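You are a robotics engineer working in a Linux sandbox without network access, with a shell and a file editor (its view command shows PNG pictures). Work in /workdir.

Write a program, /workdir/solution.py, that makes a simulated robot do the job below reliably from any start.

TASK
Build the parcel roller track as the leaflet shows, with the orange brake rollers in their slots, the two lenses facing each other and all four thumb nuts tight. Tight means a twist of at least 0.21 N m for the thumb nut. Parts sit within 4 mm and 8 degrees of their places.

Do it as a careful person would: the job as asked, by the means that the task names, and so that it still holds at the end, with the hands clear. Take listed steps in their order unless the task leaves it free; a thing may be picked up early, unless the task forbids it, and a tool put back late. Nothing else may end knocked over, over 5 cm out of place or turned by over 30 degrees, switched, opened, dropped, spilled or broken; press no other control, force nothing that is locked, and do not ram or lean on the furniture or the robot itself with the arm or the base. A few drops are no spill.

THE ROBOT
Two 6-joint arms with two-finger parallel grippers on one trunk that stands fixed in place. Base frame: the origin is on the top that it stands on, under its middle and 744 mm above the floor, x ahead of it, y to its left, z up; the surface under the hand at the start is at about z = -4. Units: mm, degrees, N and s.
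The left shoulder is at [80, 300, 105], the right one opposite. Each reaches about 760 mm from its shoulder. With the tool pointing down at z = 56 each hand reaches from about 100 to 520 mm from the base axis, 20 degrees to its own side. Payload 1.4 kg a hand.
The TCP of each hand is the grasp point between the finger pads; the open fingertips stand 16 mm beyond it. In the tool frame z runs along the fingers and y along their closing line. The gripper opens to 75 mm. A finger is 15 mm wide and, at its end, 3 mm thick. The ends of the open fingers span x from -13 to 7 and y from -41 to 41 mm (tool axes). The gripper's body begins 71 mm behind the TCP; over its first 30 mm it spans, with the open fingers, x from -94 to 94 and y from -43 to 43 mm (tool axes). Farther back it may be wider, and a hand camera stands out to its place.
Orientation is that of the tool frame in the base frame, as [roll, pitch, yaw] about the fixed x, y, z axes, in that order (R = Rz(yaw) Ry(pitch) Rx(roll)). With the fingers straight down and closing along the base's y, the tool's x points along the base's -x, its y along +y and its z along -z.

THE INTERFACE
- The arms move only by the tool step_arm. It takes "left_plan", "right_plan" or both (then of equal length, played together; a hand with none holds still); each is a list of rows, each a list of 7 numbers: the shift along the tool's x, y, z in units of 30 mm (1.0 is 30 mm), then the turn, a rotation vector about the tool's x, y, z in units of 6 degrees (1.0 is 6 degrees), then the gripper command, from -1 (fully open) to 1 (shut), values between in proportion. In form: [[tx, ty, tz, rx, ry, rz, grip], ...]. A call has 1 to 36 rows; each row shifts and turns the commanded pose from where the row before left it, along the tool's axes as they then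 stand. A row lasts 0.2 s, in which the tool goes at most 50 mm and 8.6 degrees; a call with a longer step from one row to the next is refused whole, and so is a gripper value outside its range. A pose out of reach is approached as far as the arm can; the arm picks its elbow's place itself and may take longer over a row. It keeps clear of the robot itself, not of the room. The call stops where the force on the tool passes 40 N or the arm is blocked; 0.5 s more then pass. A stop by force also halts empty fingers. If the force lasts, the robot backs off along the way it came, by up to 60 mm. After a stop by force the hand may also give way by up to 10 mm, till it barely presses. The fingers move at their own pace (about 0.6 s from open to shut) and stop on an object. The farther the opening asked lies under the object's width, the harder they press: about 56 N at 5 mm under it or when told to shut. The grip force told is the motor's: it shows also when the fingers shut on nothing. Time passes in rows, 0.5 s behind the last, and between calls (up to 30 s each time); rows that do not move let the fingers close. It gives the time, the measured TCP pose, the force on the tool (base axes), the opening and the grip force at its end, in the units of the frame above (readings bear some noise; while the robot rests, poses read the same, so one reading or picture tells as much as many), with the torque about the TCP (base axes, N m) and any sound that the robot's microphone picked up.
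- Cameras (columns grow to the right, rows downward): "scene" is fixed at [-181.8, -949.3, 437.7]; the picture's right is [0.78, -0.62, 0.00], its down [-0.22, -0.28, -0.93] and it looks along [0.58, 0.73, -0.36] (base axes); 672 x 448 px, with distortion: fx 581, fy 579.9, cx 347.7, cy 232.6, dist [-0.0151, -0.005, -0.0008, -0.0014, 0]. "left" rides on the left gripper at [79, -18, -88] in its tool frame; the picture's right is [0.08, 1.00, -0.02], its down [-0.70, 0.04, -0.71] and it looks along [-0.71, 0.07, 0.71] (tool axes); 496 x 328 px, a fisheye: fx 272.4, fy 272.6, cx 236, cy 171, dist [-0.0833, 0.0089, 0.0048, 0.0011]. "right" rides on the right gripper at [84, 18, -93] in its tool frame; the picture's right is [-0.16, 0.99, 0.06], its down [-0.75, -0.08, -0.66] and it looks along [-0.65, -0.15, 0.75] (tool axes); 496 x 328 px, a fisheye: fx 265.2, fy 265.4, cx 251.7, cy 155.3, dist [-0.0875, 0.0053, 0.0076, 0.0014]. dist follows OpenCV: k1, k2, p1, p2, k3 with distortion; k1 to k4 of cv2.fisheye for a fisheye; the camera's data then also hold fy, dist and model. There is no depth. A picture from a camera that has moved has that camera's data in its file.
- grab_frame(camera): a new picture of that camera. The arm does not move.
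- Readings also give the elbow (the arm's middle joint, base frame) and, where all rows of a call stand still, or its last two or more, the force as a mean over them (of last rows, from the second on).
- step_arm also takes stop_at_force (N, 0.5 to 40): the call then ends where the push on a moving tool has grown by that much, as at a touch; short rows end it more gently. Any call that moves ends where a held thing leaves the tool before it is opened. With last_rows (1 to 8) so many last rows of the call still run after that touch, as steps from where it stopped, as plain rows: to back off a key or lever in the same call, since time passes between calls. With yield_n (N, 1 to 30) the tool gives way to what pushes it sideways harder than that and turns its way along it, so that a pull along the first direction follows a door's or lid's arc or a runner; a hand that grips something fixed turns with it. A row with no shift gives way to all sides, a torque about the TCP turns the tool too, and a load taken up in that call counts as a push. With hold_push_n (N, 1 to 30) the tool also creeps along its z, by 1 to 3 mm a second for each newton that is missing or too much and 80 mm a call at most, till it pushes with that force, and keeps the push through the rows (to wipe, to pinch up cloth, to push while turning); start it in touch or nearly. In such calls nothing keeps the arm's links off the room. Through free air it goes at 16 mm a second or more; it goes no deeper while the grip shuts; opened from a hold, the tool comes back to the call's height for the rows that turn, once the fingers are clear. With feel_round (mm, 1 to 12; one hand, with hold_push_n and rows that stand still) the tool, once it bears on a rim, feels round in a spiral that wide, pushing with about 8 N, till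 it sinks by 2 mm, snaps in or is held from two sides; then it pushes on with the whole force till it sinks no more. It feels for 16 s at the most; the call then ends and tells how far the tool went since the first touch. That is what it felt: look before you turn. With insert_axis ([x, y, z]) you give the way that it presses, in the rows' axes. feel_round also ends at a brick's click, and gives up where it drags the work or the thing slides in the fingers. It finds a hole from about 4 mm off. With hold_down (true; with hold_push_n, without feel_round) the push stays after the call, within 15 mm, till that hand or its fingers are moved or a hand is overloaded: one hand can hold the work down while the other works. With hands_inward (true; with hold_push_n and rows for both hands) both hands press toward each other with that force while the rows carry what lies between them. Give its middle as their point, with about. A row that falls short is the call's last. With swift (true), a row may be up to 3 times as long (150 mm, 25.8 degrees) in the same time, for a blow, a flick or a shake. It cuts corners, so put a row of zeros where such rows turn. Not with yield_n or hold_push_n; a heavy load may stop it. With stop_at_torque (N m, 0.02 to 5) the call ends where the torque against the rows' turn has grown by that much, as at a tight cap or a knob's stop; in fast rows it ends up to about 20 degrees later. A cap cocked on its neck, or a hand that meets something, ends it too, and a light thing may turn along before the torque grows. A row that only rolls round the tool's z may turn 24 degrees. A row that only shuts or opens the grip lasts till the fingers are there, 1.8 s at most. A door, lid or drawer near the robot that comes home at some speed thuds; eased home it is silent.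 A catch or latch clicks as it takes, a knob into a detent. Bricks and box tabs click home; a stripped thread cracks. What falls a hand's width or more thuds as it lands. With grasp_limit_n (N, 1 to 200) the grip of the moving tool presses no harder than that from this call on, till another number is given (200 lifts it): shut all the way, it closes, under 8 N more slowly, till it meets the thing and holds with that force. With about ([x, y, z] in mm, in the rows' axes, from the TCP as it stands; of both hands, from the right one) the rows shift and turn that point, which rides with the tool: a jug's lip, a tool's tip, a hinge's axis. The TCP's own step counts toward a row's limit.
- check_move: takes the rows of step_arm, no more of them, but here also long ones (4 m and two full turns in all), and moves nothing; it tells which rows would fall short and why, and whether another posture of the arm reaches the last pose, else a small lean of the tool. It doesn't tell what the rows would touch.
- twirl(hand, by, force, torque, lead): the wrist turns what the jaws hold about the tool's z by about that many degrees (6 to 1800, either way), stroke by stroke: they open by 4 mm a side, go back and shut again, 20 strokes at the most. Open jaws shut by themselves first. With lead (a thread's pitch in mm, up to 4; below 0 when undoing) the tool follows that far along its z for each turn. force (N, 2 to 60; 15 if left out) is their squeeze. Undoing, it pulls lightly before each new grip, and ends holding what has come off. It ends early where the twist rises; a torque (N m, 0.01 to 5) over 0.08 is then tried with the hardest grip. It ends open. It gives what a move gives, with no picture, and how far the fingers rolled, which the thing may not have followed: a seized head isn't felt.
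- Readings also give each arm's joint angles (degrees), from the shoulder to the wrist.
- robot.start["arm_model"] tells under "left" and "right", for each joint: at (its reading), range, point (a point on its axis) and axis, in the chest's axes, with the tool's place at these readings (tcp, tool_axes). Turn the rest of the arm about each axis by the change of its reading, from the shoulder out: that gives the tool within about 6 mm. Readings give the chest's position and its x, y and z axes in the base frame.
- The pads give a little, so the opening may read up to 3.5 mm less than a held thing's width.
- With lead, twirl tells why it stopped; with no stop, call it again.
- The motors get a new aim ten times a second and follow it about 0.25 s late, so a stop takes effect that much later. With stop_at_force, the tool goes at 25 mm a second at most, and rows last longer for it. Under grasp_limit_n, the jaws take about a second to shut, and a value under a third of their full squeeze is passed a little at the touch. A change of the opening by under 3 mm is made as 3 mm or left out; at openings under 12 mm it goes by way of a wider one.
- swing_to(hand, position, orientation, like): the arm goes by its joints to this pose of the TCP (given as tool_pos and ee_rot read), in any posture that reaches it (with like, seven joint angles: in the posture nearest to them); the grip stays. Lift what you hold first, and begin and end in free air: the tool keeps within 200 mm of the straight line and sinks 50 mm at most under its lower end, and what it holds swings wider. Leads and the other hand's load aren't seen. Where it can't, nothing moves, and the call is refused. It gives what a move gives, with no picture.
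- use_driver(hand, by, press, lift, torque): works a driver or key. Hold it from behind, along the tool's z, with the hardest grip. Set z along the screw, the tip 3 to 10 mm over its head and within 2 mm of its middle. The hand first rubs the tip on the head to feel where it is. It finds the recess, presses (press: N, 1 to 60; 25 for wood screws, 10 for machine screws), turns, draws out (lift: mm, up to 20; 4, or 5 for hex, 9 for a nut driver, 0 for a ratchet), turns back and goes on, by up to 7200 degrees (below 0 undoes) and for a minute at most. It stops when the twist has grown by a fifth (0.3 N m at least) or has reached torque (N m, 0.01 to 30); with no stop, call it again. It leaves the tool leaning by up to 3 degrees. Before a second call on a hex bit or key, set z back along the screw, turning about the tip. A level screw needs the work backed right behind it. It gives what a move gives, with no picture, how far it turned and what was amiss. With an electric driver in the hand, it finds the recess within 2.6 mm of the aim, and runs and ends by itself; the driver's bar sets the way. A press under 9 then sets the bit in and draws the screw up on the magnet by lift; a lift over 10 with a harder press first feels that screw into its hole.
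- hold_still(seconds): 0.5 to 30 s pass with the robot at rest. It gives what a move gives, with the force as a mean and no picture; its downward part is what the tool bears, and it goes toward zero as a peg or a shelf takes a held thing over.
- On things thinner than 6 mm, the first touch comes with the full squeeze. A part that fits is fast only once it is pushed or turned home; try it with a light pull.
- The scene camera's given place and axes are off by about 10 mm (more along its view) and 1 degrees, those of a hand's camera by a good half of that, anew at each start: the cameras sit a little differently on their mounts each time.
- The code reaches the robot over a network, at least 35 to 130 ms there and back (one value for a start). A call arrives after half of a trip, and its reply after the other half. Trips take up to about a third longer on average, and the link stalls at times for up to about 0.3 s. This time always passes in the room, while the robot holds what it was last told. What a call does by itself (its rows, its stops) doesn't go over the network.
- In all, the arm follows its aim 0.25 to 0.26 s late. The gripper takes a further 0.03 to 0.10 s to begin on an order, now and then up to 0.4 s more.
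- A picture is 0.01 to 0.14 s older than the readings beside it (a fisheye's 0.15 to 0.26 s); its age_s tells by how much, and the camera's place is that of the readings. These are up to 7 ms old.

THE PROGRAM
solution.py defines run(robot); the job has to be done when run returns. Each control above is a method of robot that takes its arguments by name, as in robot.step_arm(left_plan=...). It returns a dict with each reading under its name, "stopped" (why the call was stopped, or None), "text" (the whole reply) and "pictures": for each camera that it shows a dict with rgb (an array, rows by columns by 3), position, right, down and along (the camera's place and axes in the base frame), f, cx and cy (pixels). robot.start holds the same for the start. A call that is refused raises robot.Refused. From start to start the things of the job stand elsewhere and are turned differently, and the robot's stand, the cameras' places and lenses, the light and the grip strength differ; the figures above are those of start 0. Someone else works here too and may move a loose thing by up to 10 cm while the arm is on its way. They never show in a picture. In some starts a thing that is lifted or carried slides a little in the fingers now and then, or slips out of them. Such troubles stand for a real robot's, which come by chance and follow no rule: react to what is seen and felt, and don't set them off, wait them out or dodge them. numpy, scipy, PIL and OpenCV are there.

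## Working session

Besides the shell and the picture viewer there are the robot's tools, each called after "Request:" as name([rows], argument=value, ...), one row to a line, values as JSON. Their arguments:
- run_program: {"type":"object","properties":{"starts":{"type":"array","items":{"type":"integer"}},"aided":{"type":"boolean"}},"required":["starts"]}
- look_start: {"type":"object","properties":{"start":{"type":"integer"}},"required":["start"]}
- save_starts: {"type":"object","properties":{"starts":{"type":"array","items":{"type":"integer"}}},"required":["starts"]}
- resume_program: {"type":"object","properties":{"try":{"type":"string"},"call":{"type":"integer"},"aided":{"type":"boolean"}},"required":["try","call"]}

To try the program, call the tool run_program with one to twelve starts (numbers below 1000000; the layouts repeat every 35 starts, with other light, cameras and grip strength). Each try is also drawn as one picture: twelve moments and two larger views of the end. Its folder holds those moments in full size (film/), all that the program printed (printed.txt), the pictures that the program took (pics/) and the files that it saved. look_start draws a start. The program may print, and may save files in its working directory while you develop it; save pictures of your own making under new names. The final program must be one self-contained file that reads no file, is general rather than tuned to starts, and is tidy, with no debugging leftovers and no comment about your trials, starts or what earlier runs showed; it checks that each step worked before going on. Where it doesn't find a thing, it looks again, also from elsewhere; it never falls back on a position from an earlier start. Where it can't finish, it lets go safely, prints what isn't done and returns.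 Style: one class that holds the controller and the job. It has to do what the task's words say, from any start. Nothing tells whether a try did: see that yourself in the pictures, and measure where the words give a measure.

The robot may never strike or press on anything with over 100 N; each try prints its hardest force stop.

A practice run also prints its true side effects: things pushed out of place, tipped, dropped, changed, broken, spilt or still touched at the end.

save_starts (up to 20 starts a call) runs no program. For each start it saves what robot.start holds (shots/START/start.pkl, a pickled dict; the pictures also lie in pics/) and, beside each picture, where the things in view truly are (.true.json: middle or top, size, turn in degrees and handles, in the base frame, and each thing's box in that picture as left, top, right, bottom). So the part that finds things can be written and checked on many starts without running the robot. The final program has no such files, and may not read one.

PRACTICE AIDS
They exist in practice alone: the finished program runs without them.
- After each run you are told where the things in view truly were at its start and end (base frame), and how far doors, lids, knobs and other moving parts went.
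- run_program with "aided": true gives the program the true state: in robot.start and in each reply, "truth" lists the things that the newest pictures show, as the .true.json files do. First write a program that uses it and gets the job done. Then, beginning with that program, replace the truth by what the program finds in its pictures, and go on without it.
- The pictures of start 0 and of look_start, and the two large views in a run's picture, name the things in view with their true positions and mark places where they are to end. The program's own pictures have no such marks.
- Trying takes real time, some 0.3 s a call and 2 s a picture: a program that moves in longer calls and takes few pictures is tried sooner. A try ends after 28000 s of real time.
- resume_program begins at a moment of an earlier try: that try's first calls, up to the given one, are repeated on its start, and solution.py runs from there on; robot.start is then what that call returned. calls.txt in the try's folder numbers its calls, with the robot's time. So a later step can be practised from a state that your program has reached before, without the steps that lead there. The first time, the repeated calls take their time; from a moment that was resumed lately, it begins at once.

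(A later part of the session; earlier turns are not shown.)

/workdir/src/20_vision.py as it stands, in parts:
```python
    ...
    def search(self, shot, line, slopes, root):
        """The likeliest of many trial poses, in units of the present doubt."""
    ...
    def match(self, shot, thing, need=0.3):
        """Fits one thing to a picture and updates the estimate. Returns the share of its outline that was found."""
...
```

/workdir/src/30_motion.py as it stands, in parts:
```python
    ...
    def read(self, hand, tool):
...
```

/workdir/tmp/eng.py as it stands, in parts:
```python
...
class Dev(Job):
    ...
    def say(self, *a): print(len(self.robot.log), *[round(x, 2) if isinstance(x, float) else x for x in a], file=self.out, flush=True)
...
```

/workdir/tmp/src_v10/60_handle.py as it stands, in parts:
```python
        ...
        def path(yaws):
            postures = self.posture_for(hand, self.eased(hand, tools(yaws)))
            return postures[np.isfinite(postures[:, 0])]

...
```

View /workdir/tmp/a.png

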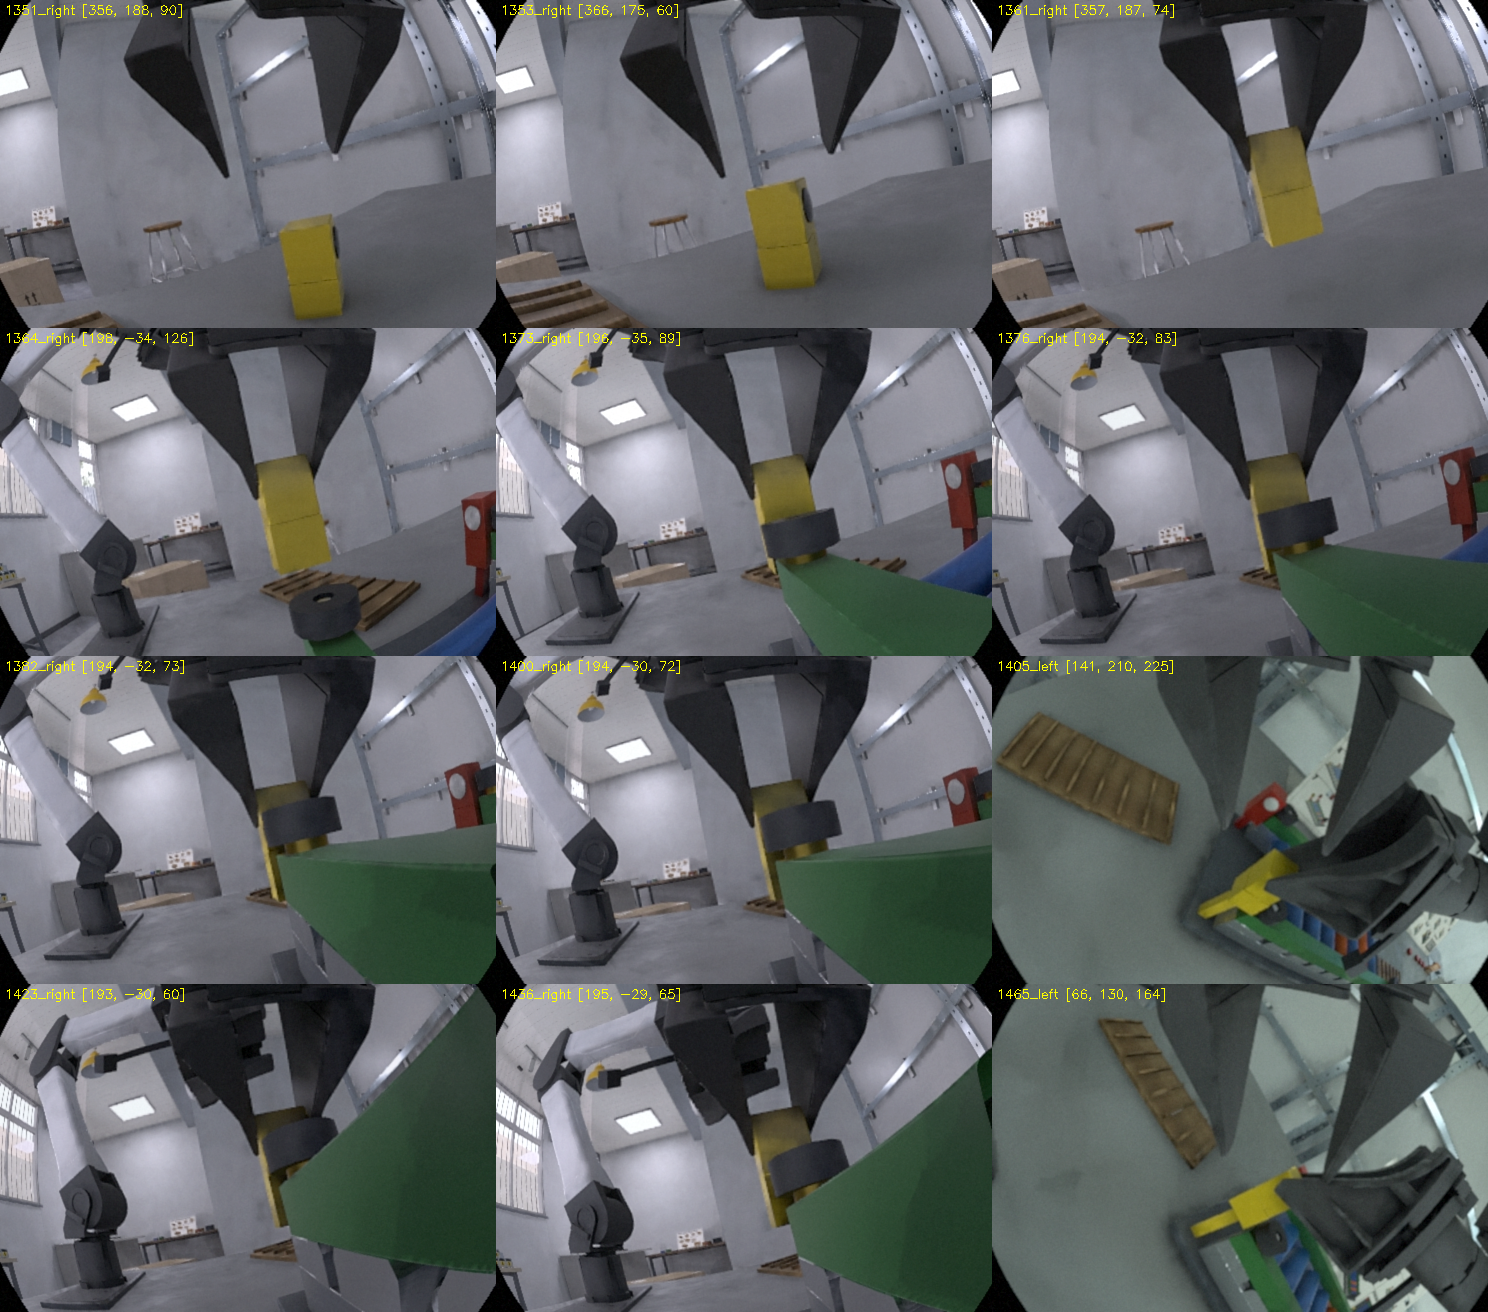

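```bash
cd /workdir; sed -n '/== roller/,+22p' runs/050_start622/say.txt | head -30 | cut -c1-170; cat exp/h1.py; cat exp/off.py | head -40; ls runs | awk -F_ '{print $1}' | uniq -c | tail -22 | tr '\n' ' '
```

```text
211 == roller left 2.29 [ 0.  0. -1.] [-0.  0. 10.] [273.91 483.77] to [-18.   0.] True t 396.0
221 at grip 0.67 [-0.2  -0.81  0.25  0.58  0.59 -0.11]
222 width 26.7 27.69
224 held 0.83 [-0.93 -0.84  0.12 -0.15  0.15 -0.51]
227 hover [-1.   1.9 50.9 -0.6  0.1 50.7] sd 0.6 sh [0.79 0.65] [-0.9 -0.8  0.2 -0.3  0.2 -0.4] [-0.3  0.   0. ] [-1.1, 0.9, -1.2]
229 near [ 0.4 -0.1 30.9  0.5 -0.4 31.1] sd 0.6 sh [0.82 0.64] [-0.9 -0.7  0.3 -0.4  0.2 -0.4] [-0.3  0.1  0. ] [1.1, -0.1, -1.1]
231 set [-0.2 -0.4 28.4 -0.3  0.  26.9] sd 0.6 sh [0.8 0.6] [-1.1 -0.7  0.5 -0.4  0.2 -0.3] [-0.3  0.1  0. ] [-1.0, 1.1, -0.8]
232 in [ 0.4 -0.6 22.   0.3 -0.1 17.9] sd 0.8 sh [0.8 0.6] [-1.1 -0.7  0.5 -0.4  0.2 -0.3] [-0.3  0.1  0. ] [0.7, -0.5, -0.8]
234 sunk15 [-0.1 -0.4 14.3  0.  -1.  13.5] sd 0.6 sh [0.76 0.63] [-1.1 -0.7  0.8 -0.4  0.4 -0.2] [-0.3  0.1  0. ] [0.8, 0.2, -0.9]
237 down [ 1.3 -0.2  0.8  1.   1.1 -0. ] sd 0.6 sh [0.75 0.63] [-1.1 -0.7  0.8 -0.5  0.4 -0.1] [-0.3  0.1  0. ] [-0.5, 0.3, 1.7]
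237 axial 1.2
239 axial 1.16
241 axial 0.55
244 after 0 0.9 [-0.07  0.38  0.13 -0.02 -0.53  0.26] base [ 7.   -8.79  0.    0.    0.    2.21]
244 == roller right 2.83 [ 0.1   0.   -0.99] [-1.05  0.    9.95] [ 340.32 -205.91] to [126.   0.] True t 456.7
254 at grip 0.84 [ 0.2  -0.45 -0.5  -0.09  0.07 -0.11]
255 width 26.7 27.68
257 held 0.73 [ 0.49 -0.16 -0.12 -0.    0.4  -0.41]
260 hover [-1.7  2.6 53.3 -1.7  2.6 53.9] sd 0.6 sh [0.74 0.7 ] [ 0.4  0.   0.3  0.   0.5 -0.4] [0.2 0.1 0. ] [-0.8, -0.8, 0.2]
262 near [ 4.9 -2.5 30.2  5.3 -4.3 29.3] sd 0.6 sh [0.77 0.  ] [ 0.4 -0.   0.2  0.   0.6 -0.4] [0.2 0.1 0. ] [2.4, 2.7, 1.0]
265 set [-0.5 -0.1 26.4 -0.5 -0.2 25.5] sd 0.8 sh [0.74 0.72] [ 0.3  0.   0.3  0.   0.7 -0.4] [0.2 0.1 0. ] [-0.7, -1.1, -2.0]
266 in [-1.2 -0.9 19.2 -1.2 -1.1 16.1] sd 0.9 sh [0.74 0.72] [ 0.3  0.   0.3  0.   0.7 -0.4] [0.2 0.1 0. ] [0.6, -0.7, -1.4]
268 sunk15 [ 2.6 -2.7 13.3  2.8 -3.8 12.7] sd 0.6 sh [0.69 0.71] [ 0.4 -0.   0.3  0.1  0.5 -0.3] [0.2 0.1 0. ] [-0.2, -0.1, -0.3]
284 == roller right 3.13 [ 0.21  0.   -0.98] [-2.08  0.    9.78] [ 353.25 -261.13] to [54.  0.] True t 525.3
291 at grip 0.77 [-0.33  0.2  -0.28 -0.34 -0.19 -0.04]
292 width 26.5 27.72
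294 held 0.8 [ 0.83 -0.11 -0.6   0.1   0.32  0.1 ]
297 hover [-1.5 -2.3 50.7 -1.7 -1.4 49. ] sd 0.6 sh [0.76 0.7 ] [ 0.8 -0.1 -0.7  0.2  0.4  0.1] [ 0.3 -0.2  0. ] [1.5, 1.5, 0.0]
299 near [-0.4 -0.8 27.3 -0.4 -1.  26.4] sd 0.6 sh [0.75 0.67] [ 0.8 -0.1 -0.6  0.2  0.3  0.1] [ 0.3 -0.2  0. ] [0.6, 2.1, -1.3]
301 set [ 0.5  0.5 26.9  0.6  0.4 26.8] sd 0.7 sh [0.75 0.68] [ 0.9 -0.1 -0.6  0.3  0.2  0.1] [ 0.3 -0.2  0. ] [0.7, 1.1, -0.2]
exec(open('exp/off.py').read())
def load(p):
    j=Dev.__new__(Dev);j.notes=[];j.out=sys.stdout;j.robot=Record(log=[]);j.restore(p);j.reply={'t':0};return j
def one(p):
    out=[]
    for flip in (0,180):
        j=load(p);kind=p.split('_')[-1][:-4];seats=[s for s in sum(j.steps,[]) if s.kind==kind and not s.done];b=j.loose(kind)[0]
        b.kind=FALLEN[kind];b.mesh=j.meshes[b.kind];j.attach(b,None,b.local@nudge(j.mean[b.delta])@pose(turn=rot([0,0,flip])),np.ones(6))
        take=j.ways_off(b);m=j.transfer(b,None,take,take)
        if np.isinf(m.cost): out.append(f'{p[5:]} {flip} NO TAKE');continue
        h=m.hand;T=j.where(b)@m.take@m.grip;j.arm[h].joints=j.arm[h].joints+j.posture_for(h,T)-j.posture(h);j.arm[OTHER[h]].joints=REST[OTHER[h]]
        j.take_over(m);j.arm[h].width=FITS[b.kind].width*j.size;j.arm[h].fingers.mesh=finger_mesh(round(j.arm[h].width));j.arm[h].joints=j.arm[h].joints+j.above(h,T,50)-j.posture(h)
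        j.recast(b,kind);t=time.time();w=j.ways_from(h);mv=j.next_move([b],[w],seats)
        if np.isinf(mv.cost): out.append(f'{p[5:]} {flip} {h} NO PASS {np.isfinite(w.costs).sum()}');continue
        q=w.postures[mv.choice];r1=j.route(h,q) is not None;j.arm[h].joints=j.arm[h].joints+q-j.posture(h);s=j.above(mv.hand,j.where(b)@mv.take@mv.grip@pose([0,0,-70]),0)
        out.append(f'{p[14:17]} {kind} {flip} {h} {m.cost:.1f} x{m.grip[0,3]:.0f} t{m.grip[0,2]:.1f}| {mv.cost:.1f} {bool(mv.seat.parent)} x{mv.grip[0,3]:.0f} t{mv.grip[0,2]:.1f} {np.round(j.gaps[mv.choice])} cl {j.clearance(mv.hand,s[None])[0]:.0f} route {r1} {j.route(mv.hand,s) is not None} z {j.tool(h)[2,2]:.1f} x {j.where(b)[2,0]:.1f} {time.time()-t:.0f}s')
    return '\n'.join(out)
if __name__=='__main__' and 'h1' in sys.argv[0]:
    L=['runs/037_start162/cp_0505_bar.pkl']+[sorted(glob.glob(d+f'/cp_*_{k}.pkl'))[1] for d in sorted(glob.glob('runs/037_*'))[:int(sys.argv[1])] for k in ('rail','bar')]
    print('\n'.join(par(one,L)))
import glob,pickle,sys
_s=''.join(open(f).read() for f in sorted(glob.glob('src/*.py')))+open('dev/common.py').read()+open('dev/aid.py').read()
open('tmp/eng.py','w').write(_s);exec(compile(_s,'tmp/eng.py','exec'))
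def job(st): return Dev(Record(start=pickle.load(open(f'shots/{st}/start.pkl','rb')),Refused=KeyError))
def things(s):
    import json;best=[]
    for c in ('scene','left','right'):
        for t in json.load(open(f'shots/{s}/pics/000_{c}.true.json'))['things']:
            if not any(b['name']==t['name'] and b['centre']==t['centre'] for b in best): best.append(t)
    return best
def load_pic(path):
    import json;d=json.load(open(path.replace('.png','.json')));d=d.get('camera_data',d);d['rgb']=cv2.imread(path)[...,::-1];return d
def shot_of(j,path,width=None):
    h='left' if 'left' in path else 'right';p=load_pic(path)
    if width is not None:j.arm[h].width=width
    j.read(h,j.camera_pose(p)@inverse(j.arm[h].camera.local));return j.develop(h,p)
SV=[0,1,4,6,8,10,13,14,15,16,18,23]
def album(st,run='021'):
    al,start=pickle.load(open(glob.glob(f'runs/{run}_start{st}/album.pkl')[0],'rb'));j=Dev(Record(start=start,Refused=KeyError));shots=[]
    for h,p,T,W in al:
        for o in HANDS: j.arm[o].width=W[o];j.read(o,T[o])
        shots.append(s:=j.develop(h,p));s.layers={k:v.astype(np.float16) for k,v in s.layers.items()}
    return j,shots
def calibrated(st):
    j,shots=album(st);H={h:j.arm[h].hull for h in HANDS};j.restore(f'tmp/cp_0000_cal{st}.pkl')
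    for h in HANDS:j.arm[h].hull=H[h];j.arm[h].bias=j.unknowns(np.zeros(6))
    j.prepare(shots)
    return j,shots
def par(f,L):
    from multiprocessing import Pool
    cv2.setNumThreads(1)
    return list(Pool(2).imap(f,L))
def surveyed(st,name='all'):
    j,shots=album(st);H={h:j.arm[h].hull for h in HANDS};j.restore(f'tmp/cp_0000_{name}{st}.pkl')
    for h in HANDS:j.arm[h].hull=H[h]
    j.prepare(shots)
    return j,shots
def topview(j,shots,label='',level=0.0):
    for s in shots:
        for k in range(3): s.layers[k]=np.ascontiguousarray(s.layers['rgb'][...,k])
      2 029       1 030      10 031       1 032       1 033       1 034      12 035       1 036      12 037       2 038       1 039       1 040       6 041       8 042       1 043       8 045       1 046       1 047       1 048       1 049       8 050      12 051 
```

```bash
cd /workdir; cat src/30_motion.py
```

```text
    # ---- Moving

    @staticmethod
    def tool_reading(reply, hand):
        return pose(reply[hand + "_tool_pos"], Rotation.from_euler("xyz", reply[hand + "_ee_rot"], degrees=True).as_matrix())

    def read(self, hand, tool):
        arm, joints = self.arm[hand], self.joints_for(hand, tool)
        moved = joints - arm.joints
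        moved *= np.abs(moved) > 0.06
        arm.joints, arm.sag = joints, SAG * self.torques(hand, joints, WEIGHTS)
        arm.play = np.clip(arm.play + moved / PLAY, -1, 1)
        keep = np.exp(-np.abs(moved).max() / 25 - np.minimum(np.abs(moved) / 2, 0.15))
        self.loosen(arm.slack, SLACK * np.sqrt(1 - keep ** 2), keep)
        arm.fingers.mesh = finger_mesh(round(arm.width))

    def order(self, control, **arguments):
        reply = self.reply = getattr(self.robot, control)(**arguments)
        for hand, arm in self.arm.items():
            arm.width = reply[hand + "_width"]
            self.read(hand, self.tool_reading(reply, hand))
        return reply

    def anchor(self, hand, aim):
        """Sets the commanded pose outright, since it creeps over many rows and is lost at a stop."""
        self.arm[hand].aim = aim
        with suppress(self.robot.Refused):
            self.order("swing_to", hand=hand, position=aim[:3, 3].tolist(),
                       orientation=Rotation.from_matrix(aim[:3, :3]).as_euler("xyz", degrees=True).tolist())

    def send(self, hand, commands, **options):
        """Commands joint angles one after the other. Tells whether the robot went through them all."""
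        arm, rows = self.arm[hand], []
        for goal in self.links(hand, commands)[-1]:
            step = inverse(arm.aim) @ goal
            for left in range(int(max(np.linalg.norm(step[:3, 3]) / 49, np.linalg.norm(rotvec(step[:3, :3])) / 8.4)) + 1, 0, -1):
                step = inverse(arm.aim) @ goal
                step = np.append(step[:3, 3], rotvec(step[:3, :3])) / left
                arm.aim = arm.aim @ nudge(step)
                rows.append([*(step / np.repeat([30, 6], 3)).tolist(), arm.grip])
        for first in range(0, len(rows), 36):
            reply = self.order("step_arm", **{hand + "_plan": rows[first:first + 36]}, **options)
            if reply["stopped"] or "out of reach" in reply["text"]:
                self.anchor(hand, self.tool_reading(reply, hand))
                return False
        return True

    def follow(self, hand, postures, rest=2, free=True, push=0.0, **options):
        """Goes through true joint angles. While a joint moves, its command runs ahead by what its friction takes.

        In free air it learns that friction. With a push (N) it bears down so hard on the way.
        """
        arm, last, commands = self.arm[hand], self.posture(hand), []
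        before, shift = arm.joints, arm.joints - PLAY * arm.play + arm.sag - last
        load = [(6, FITS[arm.held.kind].weight * self.size ** 3, arm.held.local[:3, 3])] if arm.held else []
        way, travel = np.zeros(6), np.zeros(6)
        for joints in postures:
            moving = np.abs(joints - last) > 0.03
            way, travel = np.where(moving, np.sign(joints - last), way), travel + moving * np.abs(joints - last)
            last = np.where(moving, joints, last)
            own, borne = self.torques(hand, last, WEIGHTS), self.torques(hand, last, load)
            neutral = np.where(way, last + shift - SAG * own + PLAY * way, before) - GIVE * borne - 0.03 * own
            lead = way * (FRICTION + DRAG * np.abs(own + borne)) + (way < 0) * arm.trim[0] + (way > 0) * arm.trim[1]
            commands.append(neutral + lead + GIVE * self.torques(hand, last, [(6, push, (0, 0, 10))]))
        went = self.send(hand, np.array(commands + commands[-1:] * rest + [neutral]), **options)
        arm.play = np.where(travel > 1.5, way, arm.play)
        if went and free:
            trust = np.where(np.abs(arm.joints - before) < 0.06, 0.8, 0.3) * [way < 0, way > 0]
            arm.trim = np.clip(arm.trim + trust * (last - self.posture(hand)), -0.9, 0.9)
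        self.note("follow", hand=hand, way=way, travel=travel, lead=commands[-1] - arm.joints, q=arm.joints, err=postures[-1] - self.posture(hand), held=arm.held and arm.held.kind, free=free)  # DEV
        if arm.held and arm.width < FITS[arm.held.kind].width * self.size * 0.75 - 3.5:
            self.lose(arm.held)
        return went

    def miss(self, hand, goal, point):
        """How far a point of the tool has to shift, and the tool to turn, to reach a pose."""
        tool = self.tool(hand)
        return np.append(apply(goal, point) - apply(tool, point), rotvec(goal[:3, :3] @ tool[:3, :3].T))

    def steer(self, hand, goal, point, weights, free=True):
        """A small step toward a pose by as few joints as pays, since each joint that moves adds its jerk, more so in touch."""
        tool, slopes = self.tool_frame(hand)
        slopes = weights[:, None] * (adjoint(pose(-apply(tool, point))) @ slopes[:, self.arm[hand].slack])
        miss, jerks, options = weights * self.miss(hand, goal, point), slopes * JERK * (1 if free else 1.8), []
        for used in np.array(list(product((0, 1), repeat=6)))[1:]:
            step = np.linalg.lstsq(slopes * used, miss, rcond=1e-3)[0]
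            options.append((np.square(miss - slopes @ step).sum() + np.square(jerks * used).sum(), step))
        step = min(options, key=lambda option: option[0])[1]
        shares = np.linspace(0, 1, min(int(2.5 * np.abs(step[:5]).max()), 10) + 3)[1:] ** 0.75
        return self.follow(hand, self.posture(hand) + np.outer(shares, step), free=free)

    @staticmethod
    def line(start, goal, step):
        shift, turn = goal[:3, 3] - start[:3, 3], rotvec(goal[:3, :3] @ start[:3, :3].T)
        count = int(max(np.linalg.norm(shift), 3 * np.linalg.norm(turn)) / step) + 2
        return np.array([pose(start[:3, 3] + share * shift, rot(share * turn) @ start[:3, :3])
                         for share in np.linspace(0, 1, count + 1)[1:]])

    def glide(self, hand, goal, step=8.0, **manner):
        """Moves the tool along a straight line, as far as the arm reaches."""
        postures = self.posture_for(hand, self.eased(hand, self.line(self.tool(hand), goal, step)))
        postures = postures[np.cumsum(np.isnan(postures[:, 0])) == 0]
        return len(postures) > 0 and self.follow(hand, postures, **manner)

    # ---- Keeping clear

    @staticmethod
    def camera_points(mount):
        """Points round a hand's camera and along its stalk, in the tool's frame."""
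        housing = apply(mount, box((-13, 13), (-13, 13), (-27, 0)))
        return np.vstack([housing, np.linspace(housing.mean(0), (-13, 0, -122), 5)])

    def hand_points(self, hand, opening=None):
        """Points all over the hand in the tool's frame: as it is, with what it holds, or empty and opened as given."""
        arm = self.arm[hand]
        sections = finger_sections(arm.width if opening is None else opening)
        points = [lattice(*zip(*spans), 45) for spans in HULL[6]]
        points.append(self.camera_points(arm.camera.local @ nudge(self.mean[arm.camera.delta])))
        sections = np.concatenate([sections, np.linspace(sections[:, :, 2], sections[:, :, 3], 5, axis=2)[:, :, 1:-1]], 2)
        points.append(np.linspace(sections[:, :-1], sections[:, 1:], 2, endpoint=False).reshape(-1, 3))
        if arm.held is not None and opening is None:
            shape = arm.held.mesh
            points.append(apply(inverse(self.tool(hand)) @ self.where(arm.held), self.size * lattice(shape.low, shape.high, 36)))
        return np.vstack(points)

    def clearance(self, hand, postures, points=None, skip=(), resting=None, floor=True, limit=40.0):
        """How far the arm and its load stay from everything, for many postures. A resting arm is given a wide berth."""
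        arm, points = self.arm[hand], self.hand_points(hand) if points is None else points
        frames = self.stand(hand) @ np.array(self.links(hand, postures))
        own = distance_to(arm.hull[1].mesh, apply(np.linalg.inv(frames[1]) @ frames[6], points)).min(1)
        points = np.hstack([apply(frames[6], points)]
                           + [apply(frames[link], lattice(*zip(*HULL[link][0]), 75)) for link in (2, 3)])
        gaps = np.minimum(points[..., 2] - (self.bench if floor else -np.inf), limit)
        for thing, frame in self.scenery(resting):
            if thing.parent == hand and thing is not arm.hull[-1] or thing in skip:
                continue
            shape, scale, berth = thing.mesh, self.scale_of(thing), 18 if resting and thing.parent == resting else 0
            bounds = apply(frame, box(*zip(shape.low * scale - berth, shape.high * scale + berth)))
            near = ((points > bounds.min(0) - limit) & (points < bounds.max(0) + limit)).all(2)
            if near.any():
                gaps[near] = np.minimum(gaps[near], scale * distance_to(shape, apply(inverse(frame), points[near]) / scale) - berth)
                if thing.kind in UPRIGHTS:  # slim enough to slip between the hand's points
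                    top = scale * lattice((*shape.low[:2], shape.high[2] - 10), shape.high, 12)
                    own = np.minimum(own, distance_to(arm.hull[6].mesh, apply(np.linalg.inv(frames[6]) @ frame, top)).min(1))
        return np.minimum(gaps.min(1), own)

    def route(self, hand, goal, berth=28):
        """A clear way to a posture: the direct one if it will do, else one that arches over or round."""
        start = self.posture(hand)
        share = np.linspace(0, 1, int(np.abs(goal - start).max() / 7) + 12)[:, None]
        ends = self.clearance(hand, np.array([start, goal]))
        limit = min(self.leeway(hand, start), self.leeway(hand, goal), 0) - 0.01
        for spread in (0, 0.25, 0.5, 0.8, 1.1, 1.5, 1.5, 2, 2, 2.5):
            detours = spread * self.random.normal([0, -12, -12, 0, 0, 0], [8, 10, 12, 12, 8, 10], (10 if spread else 1, 1, 6))
            paths = start + (goal - start) * share ** 2 * (3 - 2 * share) + detours * np.sin(np.pi * share)
            paths = paths[self.leeway(hand, paths).min(1) >= limit]
            if not len(paths):
                continue
            flat = paths.reshape(-1, 6)
            places = self.links(hand, flat)[-1][:, :3, 3].reshape(len(paths), -1, 3)
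            needs = [end - 1 + 0.2 * np.linalg.norm(places - places[:, [k]], axis=2) for k, end in zip((0, -1), ends)]
            clear = (self.clearance(hand, flat).reshape(len(paths), -1) >= np.minimum(np.minimum(*needs), berth)).all(1)
            if clear.any():
                return min(paths[clear], key=lambda path: np.abs(np.diff(path, axis=0)).sum())
        return None

    def travel(self, hand, goal, path=None):
        """Takes the arm to a posture through free air, gathering and losing speed gently."""
        for berth in (28, 25, 22, 19, 16, 13):
            path = self.route(hand, goal, berth) if path is None else path
        if path is None:
            raise Trouble(f"no clear way for the {hand} arm")
        tools = self.links(hand, path)[-1]
        shifts = np.linalg.norm(np.diff(tools[:, :3, 3], axis=0), axis=1)
        turns = np.linalg.norm(rotvec(tools[1:, :3, :3] @ tools[:-1, :3, :3].transpose(0, 2, 1)), axis=1)
        rows = np.append(0, np.cumsum(np.maximum(shifts / 45, turns / 8) + 1e-6))
        marks = rows[-1] * (1 - np.cos(np.linspace(0, np.pi, int(1.6 * rows[-1]) + 4)[1:])) / 2
        if not self.follow(hand, np.column_stack([np.interp(marks, rows, joint) for joint in path.T]), rest=1):
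            raise Trouble(f"the {hand} arm was stopped on its way")
        self.anchor(hand, self.arm[hand].aim)

    def viewpoint(self, hand, target, distance, elevation, bearings):
        """A clear posture for seeing a point about as far off and as steeply as asked, and toward one of some bearings, if any."""
        count, mount = 4000, inverse(self.tool(hand)) @ self.where(self.arm[hand].camera)
        draws = self.random.normal(size=(count, 5)) * 1.3
        azimuths, rolls = self.random.uniform(-180, 180, (2, count))
        sights = Rotation.from_euler("zyz", np.column_stack([rolls, 90 + elevation + 14 * draws[:, 0], azimuths]), degrees=True)
        aside = Rotation.from_euler("xy", draws[:, 1:3] * (3, 8) - (15, 0), degrees=True)
        cameras = np.tile(np.eye(4), (count, 1, 1))
        cameras[:, :3, :3] = (sights * aside).as_matrix()
        cameras[:, :3, 3] = target - sights.apply((0, 0, 1)) * distance * np.exp(0.2 * draws[:, [3]])
        postures = self.posture_for(hand, cameras @ inverse(mount))
        costs = np.square(draws[:, :4]).sum(1) + np.abs(postures - self.posture(hand)).max(1) / 40
        if len(bearings):
            costs += (np.abs(wrap(azimuths[:, None] - bearings)).min(1) / 25) ** 2
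        best = np.argsort(costs)[:min(250, np.isfinite(costs).sum())]
        others = [(thing, frame) for thing, frame in self.scenery() if thing.parent != hand]
        for number in best[self.clearance(hand, postures[best]) >= 35] if len(best) else []:
            back = inverse(cameras[number])
            sight = apply(back, target)
            if self.cast([(thing, back @ frame) for thing, frame in others], unit(sight)[None]).depth[0] > np.linalg.norm(sight) - 45:
                return postures[number]
        return None
```

```bash
cd /workdir; cat > exp/s52.py <<'E'
import glob,re,numpy as np,collections
rows=[]
for f in sorted(glob.glob('runs/0[345]*/say.txt')):
    if int(f[5:8])<35: continue
    cur=None
    for l in open(f):
        m=re.match(r'(\d+) == (rail|bar|roller|brake|nut|sensor|reflector|stop) (left|right) (\S+) \[([^\]]*)\] \[([^\]]*)\].*(True|False)',l)
        if m:
            z=np.array(m[5].split(),float);p=np.array(m[6].split(),float)
            cur=dict(run=f[5:-8],call=int(m[1]),kind=m[2],cost=float(m[4]),z=z,seat=m[7]=='True',att=None,w=None,hand=m[3],sh=[]);rows.append(cur)
        elif cur:
            t=l.split()
            if len(t)<2: continue
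            if t[1]=='after' and cur['att'] is None: cur['att']=int(t[2])
            if t[1]=='width' and cur['w'] is None: cur['w']=float(t[2])-float(t[3])
            if t[1]=='at' : cur['miss']=np.array(re.search(r'\[([^\]]*)\]',l)[1].split(),float)
            if t[1]=='held': cur['held']=np.array(re.search(r'\[([^\]]*)\]',l)[1].split(),float)
if __name__=='__main__':
  for kinds in (('sensor','reflector'),('stop',),('nut',),('roller','brake'),('rail','bar')):
    print(kinds)
    b=collections.defaultdict(list)
    for r in rows:
        if r['kind'] in kinds and r['seat']:
            t=np.degrees(np.arccos(min(1,-r['z'][2])))
            b[int((t+2)//12)*12].append(9 if r['att'] is None else r['att'])
    for k in sorted(b): print('  ',k,len(b[k]),np.bincount(b[k]))
  w=np.array([r['w'] for r in rows if r['kind'] in('roller','brake') and r['w'] is not None]);print(len(w),np.percentile(w,[0,1,10,50,90,99,100]).round(2))
  print([(r['run'],r['call'],round(r['w'],1)) for r in rows if r['kind'] in('roller','brake') and r['w'] is not None and r['w']>-0.3])
  h=np.array([r['held'] for r in rows if r['kind'] in('roller','brake') and 'held' in r]);print(np.percentile(h,[0,1,10,50,90,99,100],axis=0).round(1))
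  h=np.array([r['miss'] for r in rows if r['kind'] in('roller','brake') and 'held' in r]);print(np.percentile(h[:,2],[0,1,10,50,90,99,100],axis=0).round(1))
  print([(r['run'],r['call'],r['kind'],r['cost'],r['z'].round(1).tolist(),r['att']) for r in rows if r['kind'] in('sensor','reflector') and r['seat'] and r['z'][2]>-0.8])
E
python3 exp/s52.py
```

```text
('sensor', 'reflector')
   0 48 [38  0  0  0  0  0  0  0  0 10]
   12 42 [40  0  0  0  0  0  0  0  0  2]
   24 11 [8 0 0 0 0 0 0 0 0 3]
   36 4 [3 0 0 0 0 0 0 0 0 1]
   48 13 [ 1  0  0  0  0  0  0  0  0 12]
('stop',)
   0 32 [32]
   12 13 [13]
('nut',)
   0 96 [71 11  5  1  1  1  1  0  0  5]
   12 43 [30  5  5  0  0  0  0  0  0  3]
   24 48 [32  5  2  2  0  0  0  0  0  7]
   36 18 [9 0 2 0 0 1 0 0 0 6]
   48 32 [ 2  0  1  0  0  0  0  0  0 29]
('roller', 'brake')
   0 336 [326   3   1   0   0   0   0   0   0   6]
   12 60 [57  1  0  0  0  0  0  0  0  2]
   24 8 [8]
('rail', 'bar')
   0 157 [124   8   6   2   0   0   0   0   0  17]
   12 76 [57  4  3  0  0  0  0  0  0 12]
   24 19 [13  0  0  0  0  0  0  0  0  6]
   36 2 [0 0 1 0 0 0 0 0 0 1]
   48 1 [1]
406 [-1.38 -1.32 -1.22 -1.06 -0.9  -0.82 -0.76]
[]
[[-1.7 -0.8 -3.8 -0.4 -3.4 -0.9]
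 [-1.2 -0.6 -1.4 -0.3 -1.6 -0.8]
 [-0.4 -0.4 -0.8 -0.1 -1.  -0.4]
 [ 0.2 -0.  -0.2  0.  -0.2  0. ]
 [ 1.1  0.4  0.4  0.1  0.5  0.4]
 [ 1.8  0.8  0.8  0.3  1.1  0.8]
 [ 4.8  0.9  0.9  0.4  1.4  1.1]]
[-2.8 -1.4 -0.9 -0.2  0.7  1.4  2.7]
[('037_start157', 1415, 'sensor', 15.52, [-0.0, -0.7, -0.7], None), ('042_start191', 1054, 'reflector', inf, [0.8, 0.0, -0.6], None), ('042_start191', 1067, 'reflector', inf, [0.8, 0.0, -0.6], None), ('042_start191', 1076, 'reflector', inf, [0.8, 0.0, -0.6], None), ('042_start191', 1095, 'reflector', inf, [0.8, 0.0, -0.6], None), ('042_start191', 1111, 'reflector', inf, [0.8, 0.0, -0.6], None), ('042_start191', 1126, 'reflector', inf, [0.8, 0.0, -0.6], None), ('042_start191', 1143, 'reflector', inf, [0.8, 0.0, -0.6], None), ('042_start191', 1159, 'reflector', inf, [0.8, 0.0, -0.6], None), ('042_start191', 1175, 'reflector', inf, [0.8, 0.0, -0.6], None), ('042_start191', 1185, 'reflector', inf, [0.8, 0.0, -0.6], None), ('042_start191', 1200, 'reflector', inf, [0.8, 0.0, -0.6], None), ('042_start191', 1217, 'reflector', inf, [0.8, 0.0, -0.6], None), ('050_start166', 1113, 'reflector', 6.14, [0.0, 0.7, -0.7], 0), ('050_start617', 1085, 'reflector', 13.49, [0.0, 0.8, -0.6], 0)]
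```

```bash
cd /workdir; sed -n 440,457p runs/051_start715/calls.txt | tr '\n' ';'; ls runs/051_start715/pics | sort -n | head -8
```

```text
440 792.4 s step_arm;441 793.9 s step_arm;442 794.0 s grab_frame;443 796.5 s step_arm;444 796.5 s grab_frame;445 798.4 s step_arm;446 800.1 s step_arm;447 801.7 s step_arm;448 801.8 s grab_frame;449 803.9 s step_arm;450 805.7 s step_arm;451 807.8 s step_arm;452 809.4 s step_arm;453 811.0 s step_arm;454 812.6 s step_arm;455 814.9 s step_arm;456 816.9 s step_arm;457 817.0 s grab_frame;000_left.json
000_left.png
000_right.json
000_right.png
000_scene.json
000_scene.png
009_left.json
009_left.png
```

```bash
cd /workdir; python3 - <<'E'
import glob,os
for run,want in (('051_start715',(443,445,456,459)),('051_start724',(1346,1351,1361)),('051_start700',(1103,1108))):
    pics=sorted(int(os.path.basename(p).split('_')[0]) for p in glob.glob(f'runs/{run}/pics/*.png') if not os.path.basename(p).startswith('000'))
    L=[l.split() for l in open(f'runs/{run}/calls.txt')]
    g=[int(l[0]) for l in L if l[-1]=='grab_frame']
    print(len(pics),len(g),{w:g[pics.index(w)] for w in want})
E
cat dev/common.py | head -80
```

```text
488 488 {443: 401, 445: 403, 456: 413, 459: 416}
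643 643 {1346: 1280, 1351: 1285, 1361: 1294}
306 306 {1103: 1039, 1108: 1044}


import pickle, time, traceback, sys, os
np.set_printoptions(precision=2, suppress=True, linewidth=200)
KN = {'track base': 'base', 'slotted rail': 'rail', 'guide bar': 'bar', 'roller': 'roller', 'brake roller': 'brake', 'end stop': 'stop', 'light sensor': 'sensor', 'reflector': 'reflector', 'thumb nut': 'nut'}


OUT = [sys.stdout]


class Spy:
    def __init__(s, robot):
        s.r, s.start, s.Refused, s.log, s.truth = robot, robot.start, robot.Refused, [], robot.start.get('truth')

    def __getattr__(s, name):
        def f(**k):
            try: r = getattr(s.r, name)(**k)
            except s.Refused as e:
                s.log.append((name, k, str(e))); print(len(s.log), 'REFUSED', name, str(e)[:200]); raise
            s.log.append((name, k, {a: b for a, b in r.items() if a != 'pictures'})); s.truth = r.get('truth', s.truth); s.last = r
            extra = {a: b for a, b in r.items() if b is not None and not a.startswith(('left_', 'right_', 'chest')) and a not in ('t', 'text', 'pictures', 'truth') and 'allow a turn' not in a and 'stopped in' not in a}
            if extra and name != 'grab_frame': print(len(s.log), 'EXTRA', name, str(extra)[:300], file=OUT[0], flush=True)
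            return r
        return f


class Dev(Job):
    def __init__(self, robot):
        self.notes = []; self.out = open('say.txt', 'w') if hasattr(robot, 'step_arm') else sys.stdout; OUT[0] = self.out
        if 'CP' in globals(): self.robot = Spy(robot); self.reply = robot.start
        else: super().__init__(Spy(robot))

    def note(self, what, **k): self.notes.append(dict(what=what, call=len(self.robot.log), tag=getattr(self, 'tag', ''), **k))
    def say(self, *a): print(len(self.robot.log), *[round(x, 2) if isinstance(x, float) else x for x in a], file=self.out, flush=True)
    def checkpoint(self, name, **more):
        import types
        class P(pickle.Pickler):
            def reducer_override(s, o): return (types.SimpleNamespace, (), vars(o)) if isinstance(o, Record) else NotImplemented
        n = len(self.robot.log) + getattr(self, 'n0', 0)
        with open(f'cp_{n:04d}_{name}.pkl', 'wb') as f: P(f).dump(({k: v for k, v in vars(self).items() if k not in ('robot', 'out', 'notes', 'album', 'reply', 'trials')} | dict(n0=n), more))
    def restore(self, path):
        class U(pickle.Unpickler):
            def find_class(s, m, n): return Record if n == 'SimpleNamespace' else super().find_class(m, n)
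        st, more = U(open(path, 'rb') if isinstance(path, str) else path).load(); vars(self).update(st); self.meshes = {k: mesh(v) for k, v in kit_solids().items()}; return Record(**more)
    def report(self, *a): pass
    def show(self, what, m):
        (F, sl), bs = self.frame(m.part), self.frame(self.base)[1]
        M = np.array([adjoint(pose(-p))[:2] @ (sl - bs) for p in apply(F, self.ends(m.part))]); sd = np.sqrt(np.einsum('pij,jk,pik->p', M, self.cov, M))
        self.say(what, self.offsets(m).ravel().round(1), 'sd', sd.max().round(1), 'sh', np.array([m.part.share or 0, self.base.share or 0]), self.mean[m.part.delta].round(1), self.mean[self.arm[m.hand].bias][[0, 2, 4]].round(1), self.reply.get(m.hand + '_ft_force', ''))
    def snap(self, hand):
        s = super().snap(hand); self.note('snap', hand=hand, mean=self.mean.copy(), held=[a.held and [p is a.held for p in self.parts].index(True) for a in self.arm.values()], stance=[x[:3] for x in s.stance], widths=[a.width for a in self.arm.values()], parts=[(p.kind, 'base' if p.parent is self.base and p is not self.base else p.parent, p.local, p.delta) for p in self.parts]); return s
    def look(self, hand, *a):
        s = super().look(hand, *a); self.notes[-1].update(after=self.mean.copy(), shares=[p.share for p in self.parts], points=[p.points for p in self.parts]); return s
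    def save(self): pickle.dump(dict(log=self.robot.log, notes=self.notes, start={a: b for a, b in self.robot.start.items() if a != 'pictures'}), open('rec.pkl', 'wb'))


def run(robot):
    j = Dev(robot)
    try: main(j)
    except Exception: traceback.print_exc(file=sys.stdout)
    j.save()
```

```bash
cd /workdir; cat > solution.py <<'E'
import numpy as np
from scipy.spatial.transform import Rotation
def run(robot):
    r=robot.start
    def show(t,r): print(t,r['right_tool_pos'],r['right_ee_rot'],r['right_width'],r['right_grasp_force'],r['right_ft_force'])
    show('start',r)
    robot.grab_frame(camera='right')
    R=Rotation.from_euler('xyz',r['right_ee_rot'],degrees=True).as_matrix();print(R.round(2))
    for dz in (0,2,2,2,2):
        r=robot.step_arm(right_plan=[[0]*6+[-0.2]]*3)
        if dz: r=robot.step_arm(right_plan=[[*(R.T@[0,0,dz]/30),0,0,0,-0.2]]+[[0]*6+[-0.2]]*2)
        show('open',r)
        r=robot.step_arm(right_plan=[[0]*6+[1]]*6);show('shut',r)
        robot.grab_frame(camera='right')
E
```

```text
(no output)
```

Request:
resume_program(try="051_start715", call=411, aided=true)

```text
start 715: the program ran to its end; ended at 764 s after 20 calls; force stops 0; side effects: rk roller5 is still touched; picture: runs/053_start715/film.png
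truly, at the start (base frame, mm): track base middle [286.0, -190.0, 39.0], turned -101.0 degrees; slotted rail middle [474.0, 95.0, 16.0], turned 82.0 degrees; guide bar middle [519.0, 12.0, 9.0], turned -101.0 degrees; slotted rail middle [380.0, -381.0, 16.0], turned -102.0 degrees; guide bar middle [429.0, -439.0, 9.0], turned -102.0 degrees; roller middle [353.0, 283.0, 19.0], turned -87.0 degrees; roller middle [195.0, -587.0, 19.0], turned -101.0 degrees; roller middle [359.0, 169.0, 19.0], turned -87.0 degrees; roller middle [226.0, -420.0, 19.0], turned -101.0 degrees; brake roller middle [362.0, 111.0, 19.0], turned -87.0 degrees; roller middle [205.0, -531.0, 19.0], turned -101.0 degrees; brake roller middle [356.0, 226.0, 19.0], turned -87.0 degrees; roller middle [216.0, -474.0, 19.0], turned -101.0 degrees; end stop middle [190.0, -669.0, 42.0], turned -126.0 degrees; light sensor middle [292.0, 351.0, 24.0], turned 49.0 degrees; reflector middle [249.0, 65.0, 24.0], turned -14.0 degrees
truly, at the end (base frame, mm): track base middle [286.0, -190.0, 39.0], turned -101.0 degrees; slotted rail middle [218.0, -178.0, 29.0], turned 79.0 degrees; guide bar middle [519.0, 12.0, 9.0], turned -101.0 degrees; slotted rail middle [353.0, -203.0, 29.0], turned 79.0 degrees; guide bar middle [429.0, -439.0, 9.0], turned -102.0 degrees; roller middle [308.0, -67.0, 37.0], turned -100.0 degrees; roller middle [276.0, -243.0, 37.0], turned -100.0 degrees; roller middle [302.0, -102.0, 37.0], turned -100.0 degrees; roller middle [263.0, -313.0, 37.0], turned -101.0 degrees; brake roller middle [362.0, 112.0, 19.0], turned -87.0 degrees; roller middle [290.0, -174.0, 37.0], turned -100.0 degrees; brake roller middle [356.0, 228.0, 19.0], turned -87.0 degrees; roller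 middle [296.0, -138.0, 37.0], turned -101.0 degrees; end stop middle [190.0, -669.0, 42.0], turned -126.0 degrees; light sensor middle [292.0, 351.0, 24.0], turned 49.0 degrees; reflector middle [249.0, 65.0, 24.0], turned -14.0 degrees
start [349.4, 133.0, 39.2] [172.4, 18.7, 178.0] 30.4 60.4 [-0.1, 0.8, 1.4]
[[-0.95 -0.01  0.32]
 [ 0.03  0.99  0.12]
 [-0.32  0.13 -0.94]]
open [349.6, 132.9, 39.2] [172.4, 18.7, 178.0] 45.5 0.1 [1.5, 0.1, 0.9]
shut [349.7, 132.8, 39.2] [172.4, 18.7, 178.0] 30.4 60.6 [0.3, 0.7, -1.1]
open [349.9, 132.7, 39.3] [172.4, 18.7, 178.0] 45.5 0.2 [0.4, -0.1, -0.5]
shut [350.0, 132.9, 39.3] [172.4, 18.7, 178.0] 30.4 60.3 [-0.4, -0.2, -0.2]
open [349.9, 132.9, 39.3] [172.4, 18.7, 178.0] 45.5 0.0 [-0.7, -1.5, -1.4]
shut [349.9, 132.9, 39.3] [172.4, 18.7, 178.0] 30.4 60.1 [-1.3, -0.5, -0.5]
open [349.9, 133.0, 42.2] [172.4, 18.7, 178.0] 45.5 0.1 [-1.6, -2.4, -1.3]
shut [349.5, 133.1, 42.2] [172.4, 18.7, 178.0] 26.7 59.9 [-1.5, -2.7, -0.5]
open [349.8, 132.6, 42.9] [172.5, 18.7, 178.0] 44.7 0.0 [-1.4, -2.4, -1.2]
shut [349.4, 132.7, 43.1] [172.5, 18.6, 178.0] 26.4 59.8 [-1.5, -3.3, -0.4]
```

```bash
cd /workdir; grep -H "== rake" runs/0[345]*/say.txt | cut -c1-150; ls -d runs/*start140 runs/*start105; grep "== nut" runs/*start140/say.txt runs/*start105/say.txt | cut -c1-160; cat exp/g11.py | head -30; python3 - <<'E'
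exec(open('exp/s52.py').read().split("if __name__")[0])
import collections
print(collections.Counter((r['kind'],int(np.degrees(np.arccos(min(1,-r['z'][2]))))//15*15) for r in rows if not r['seat']))
E
```

```text
runs/030_start10/say.txt:0 == rake right [ 32. 114. -90.] 17.1 [ 789.   -144.06] 221.7
runs/030_start10/say.txt:13 == rake right [ 28. 119. -90.] 12.48 [ 773.75 -158.48] 246.0
runs/030_start10/say.txt:25 == rake right [ 12. 116.  90.] 10.46 [ 762.34 -167.13] 264.3
runs/030_start10/say.txt:37 == rake right [  8. 125.  90.] 8.19 [ 745.13 -169.82] 289.9
runs/030_start10/say.txt:51 == rake right [  4. 131.  90.] 6.13 [ 728.45 -175.1 ] 312.4
runs/030_start10/say.txt:63 == rake right [  0. 137.  90.] 4.12 [ 712.64 -180.12] 331.1
runs/035_start140/say.txt:1085 == rake right [ 24. 137.  90.] 6.48 [ 678.93 -420.28] 2153.8
runs/035_start140/say.txt:1100 == rake right [ 20. 143.  90.] 4.75 [ 662.23 -424.53] 2188.6
runs/035_start140/say.txt:1111 == rake right [ 16. 149.  90.] 3.46 [ 643.02 -426.06] 2207.9
runs/035_start143/say.txt:998 == rake left [  0. 149. -90.] 0.87 [666.53 425.12] 1980.3
runs/035_start143/say.txt:1012 == rake left [  0. 149. -90.] 0.61 [646.79 418.55] 2009.0
runs/035_start150/say.txt:971 == rake right [ 32. 114. -90.] 14.82 [ 788.7  -143.75] 2006.4
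runs/035_start150/say.txt:982 == rake right [ 28. 119. -90.] 12.56 [ 775.61 -156.58] 2030.4
runs/035_start150/say.txt:993 == rake right [ 12. 117.  90.] 10.79 [ 760.84 -167.61] 2048.2
runs/035_start150/say.txt:1005 == rake right [  8. 125.  90.] 8.06 [ 746.31 -172.42] 2076.0
runs/035_start150/say.txt:1017 == rake right [  4. 131.  90.] 5.88 [ 731.86 -179.46] 2096.6
runs/035_start154/say.txt:884 == rake left [  0. 143. -90.] 2.12 [656.62 118.26] 1715.5
runs/035_start154/say.txt:1039 == rake left [  0. 131.  90.] 5.68 [741.94 356.46] 2073.2
runs/035_start154/say.txt:1053 == rake left [  0. 134.  90.] 4.46 [721.99 357.88] 2102.8
runs/042_start180/say.txt:983 == rake right [ -4. 149.  90.] 1.33 [ 675.67 -389.34] 1969.5
runs/042_start185/say.txt:1054 == rake right [ 32. 114. -90.] 14.8 [ 785.58 -146.77] 2043.9
runs/042_start185/say.txt:1067 == rake right [ 28. 119. -90.] 12.53 [ 772.01 -159.57] 2069.4
runs/042_start185/say.txt:1079 == rake right [ 12. 117.  90.] 10.63 [ 757.69 -170.33] 2088.4
runs/042_start185/say.txt:1091 == rake right [ 12. 122.  90.] 9.39 [ 741.2  -172.73] 2114.7
runs/042_start185/say.txt:1102 == rake right [ 12. 128.  90.] 7.18 [ 723.94 -177.05] 2133.3
runs/042_start185/say.txt:1113 == rake right [  4. 137.  90.] 4.31 [ 707.3  -186.16] 2153.4
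runs/042_start190/say.txt:1152 == rake left [-36. 113. -98.] inf [ 96.07 184.53] 2191.4
runs/045_start202/say.txt:938 == rake right [-36. 113. -98.] inf [ 126.37 -250.6 ] 1938.2
runs/045_start202/say.txt:949 == rake right [-36. 113. -98.] inf [ 128.03 -250.81] 1964.3
runs/045_start202/say.txt:960 == rake right [-36. 113. -98.] inf [ 128.89 -250.55] 1987.7
runs/045_start202/say.txt:971 == rake right [-36. 113. -98.] inf [ 130.78 -248.15] 2017.2
runs/045_start202/say.txt:975 == rake right [-36. 113. -98.] inf [ 130.78 -248.15] 2040.0
runs/045_start202/say.txt:979 == rake right [-36. 113. -98.] inf [ 130.78 -248.15] 2060.1
runs/045_start372/say.txt:1009 == rake right [-36. 113. -98.] inf [ 175.45 -490.97] 2066.5
runs/045_start372/say.txt:1202 == rake right [-36. 113. -98.] inf [ 173.97 -490.87] 2408.1
runs/045_start372/say.txt:1294 == rake right [-36. 113. -98.] inf [ 178.75 -488.59] 2574.4
runs/045_start372/say.txt:1386 == rake right [-36. 113. -98.] inf [ 173.35 -490.52] 2741.6
runs/045_start372/say.txt:1478 == rake right [-36. 113. -98.] inf [ 173.06 -489.14] 2907.7
runs/045_start372/say.txt:1577 == rake right [-36. 113. -98.] inf [ 176.43 -489.1 ] 3115.2
runs/045_start372/say.txt:1669 == rake right [-36. 113. -98.] inf [ 174.11 -487.48] 3282.2
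runs/045_start372/say.txt:1761 == rake right [-36. 113. -98.] inf [ 173.25 -488.3 ] 3449.6
runs/045_start372/say.txt:1859 == rake right [-36. 113. -98.] inf [ 177.45 -488.64] 3647.0
runs/045_start372/say.txt:1950 == rake right [-36. 113. -98.] inf [ 171.79 -488.18] 3813.5
runs/050_start622/say.txt:1128 == rake right [-36. 113. -98.] inf [ 128.19 -250.36] 2125.7
runs/024_start105
runs/035_start140
runs/035_start140/say.txt:528 == nut left 2.03 [ 0.  0. -1.] [-0.    0.   19.41] [477.21 334.83] to [-156.  -69.] True t 909.4
runs/035_start140/say.txt:711 == nut right 4.14 [ 0.5   0.   -0.87] [-4.5   0.   18.21] [ 543.46 -620.78] to [156.  69.] True t 1292.5
runs/035_start140/say.txt:751 == nut left 4.27 [ 0.5   0.   -0.87] [-4.5   0.   18.21] [634.4  436.76] to [-156.   69.] True t 1371.4
runs/035_start140/say.txt:890 == nut right 8.17 [ 0.5   0.   -0.87] [-4.5  0.  18.2] [ 544.   -619.32] to [156.  69.] True t 1712.7
runs/035_start140/say.txt:929 == nut right 9.57 [-0.59  0.   -0.81] [ 5.29  0.   17.69] [ 542.96 -621.56] to [156.  69.] True t 1785.2
runs/035_start140/say.txt:1085 == nut left inf [ 0.81  0.   -0.59] [-7.28  0.   15.7 ] [ 678.93 -420.28] to [156. -69.] True t 2153.8
runs/035_start140/say.txt:1100 == nut left inf [ 0.81  0.   -0.59] [-7.28  0.   15.7 ] [ 662.23 -424.53] to [156. -69.] True t 2188.6
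runs/035_start140/say.txt:1111 == nut left inf [ 0.81  0.   -0.59] [-7.28  0.   15.7 ] [ 643.02 -426.06] to [156. -69.] True t 2207.9
runs/035_start140/say.txt:1122 == nut right 4.43 [ 0.5   0.   -0.87] [-4.5   0.   18.21] [ 623.83 -426.77] to [156. -69.] True t 2227.3
exec(open('exp/h1.py').read().split("def one")[0])
import collections
def dirs():
    L={}
    for d in sorted(glob.glob('runs/*')):
        if glob.glob(d+'/cp_*_rail.pkl') and (glob.glob(d+'/cp_*_reflector.pkl') or 'start132' in d and '031' in d): L[int(d.split('start')[1].split('_')[0])%35]=d
    return L
def mounts():
    M=[]
    for d in sorted(glob.glob('runs/03[57]_*')+glob.glob('runs/042_*')):
        j=load(sorted(glob.glob(d+'/cp_*'))[-1]);M.append([a.camera.local@nudge(j.mean[a.camera.delta]) for a in j.arm.values()])
    return np.array(M)
def one(a):
    k,d=a;res=collections.defaultdict(list);R=np.random.default_rng(k)
    for kinds,cp in ((['rail'],'rail'),(['roller','brake'],'roller'),(['bar'],'bar'),(['nut'],'nut'),(['reflector','sensor','stop'],'nut')):
        cps=sorted(glob.glob(d+f'/cp_*_{cp}.pkl'))
        if not cps: continue
        j=load(cps[-1] if 'stop' in kinds else cps[0]);j.snags=[]
        for m in M[PICK]:
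            for arm,mm in zip(j.arm.values(),m): arm.camera.local=mm;j.mean[arm.camera.delta]=0
            for kind in kinds:
                for n,p in enumerate(j.loose(kind)): res[kind,n,tuple(j.where(p)[:2,3].round().astype(int).tolist())].append((j.ways_off(p).costs+j.grips(kind)[1]).min())
    return '\n'.join(f'{k} {d[5:]} {key} {np.round(v)}' for key,v in res.items() if max(v)>13)
if __name__=='__main__' and 'g11' in sys.argv[0]:
    M=mounts();print(M[:,:,:3,3].min(0),M[:,:,:3,3].max(0));o=np.argsort(M[:,:,0,3].mean(1));PICK=o[[0,len(o)//2,-2,-1]];print(M[PICK][:,:,:3,3].reshape(-1,6))
    print('\n'.join(x for x in par(one,sorted(dirs().items())) if x))
Counter({('sensor', 0): 11, ('reflector', 15): 6, ('sensor', 15): 5, ('reflector', 30): 4, ('sensor', 30): 4, ('nut', 15): 3, ('brake', 0): 2, ('reflector', 45): 1, ('reflector', 0): 1, ('nut', 30): 1})
```

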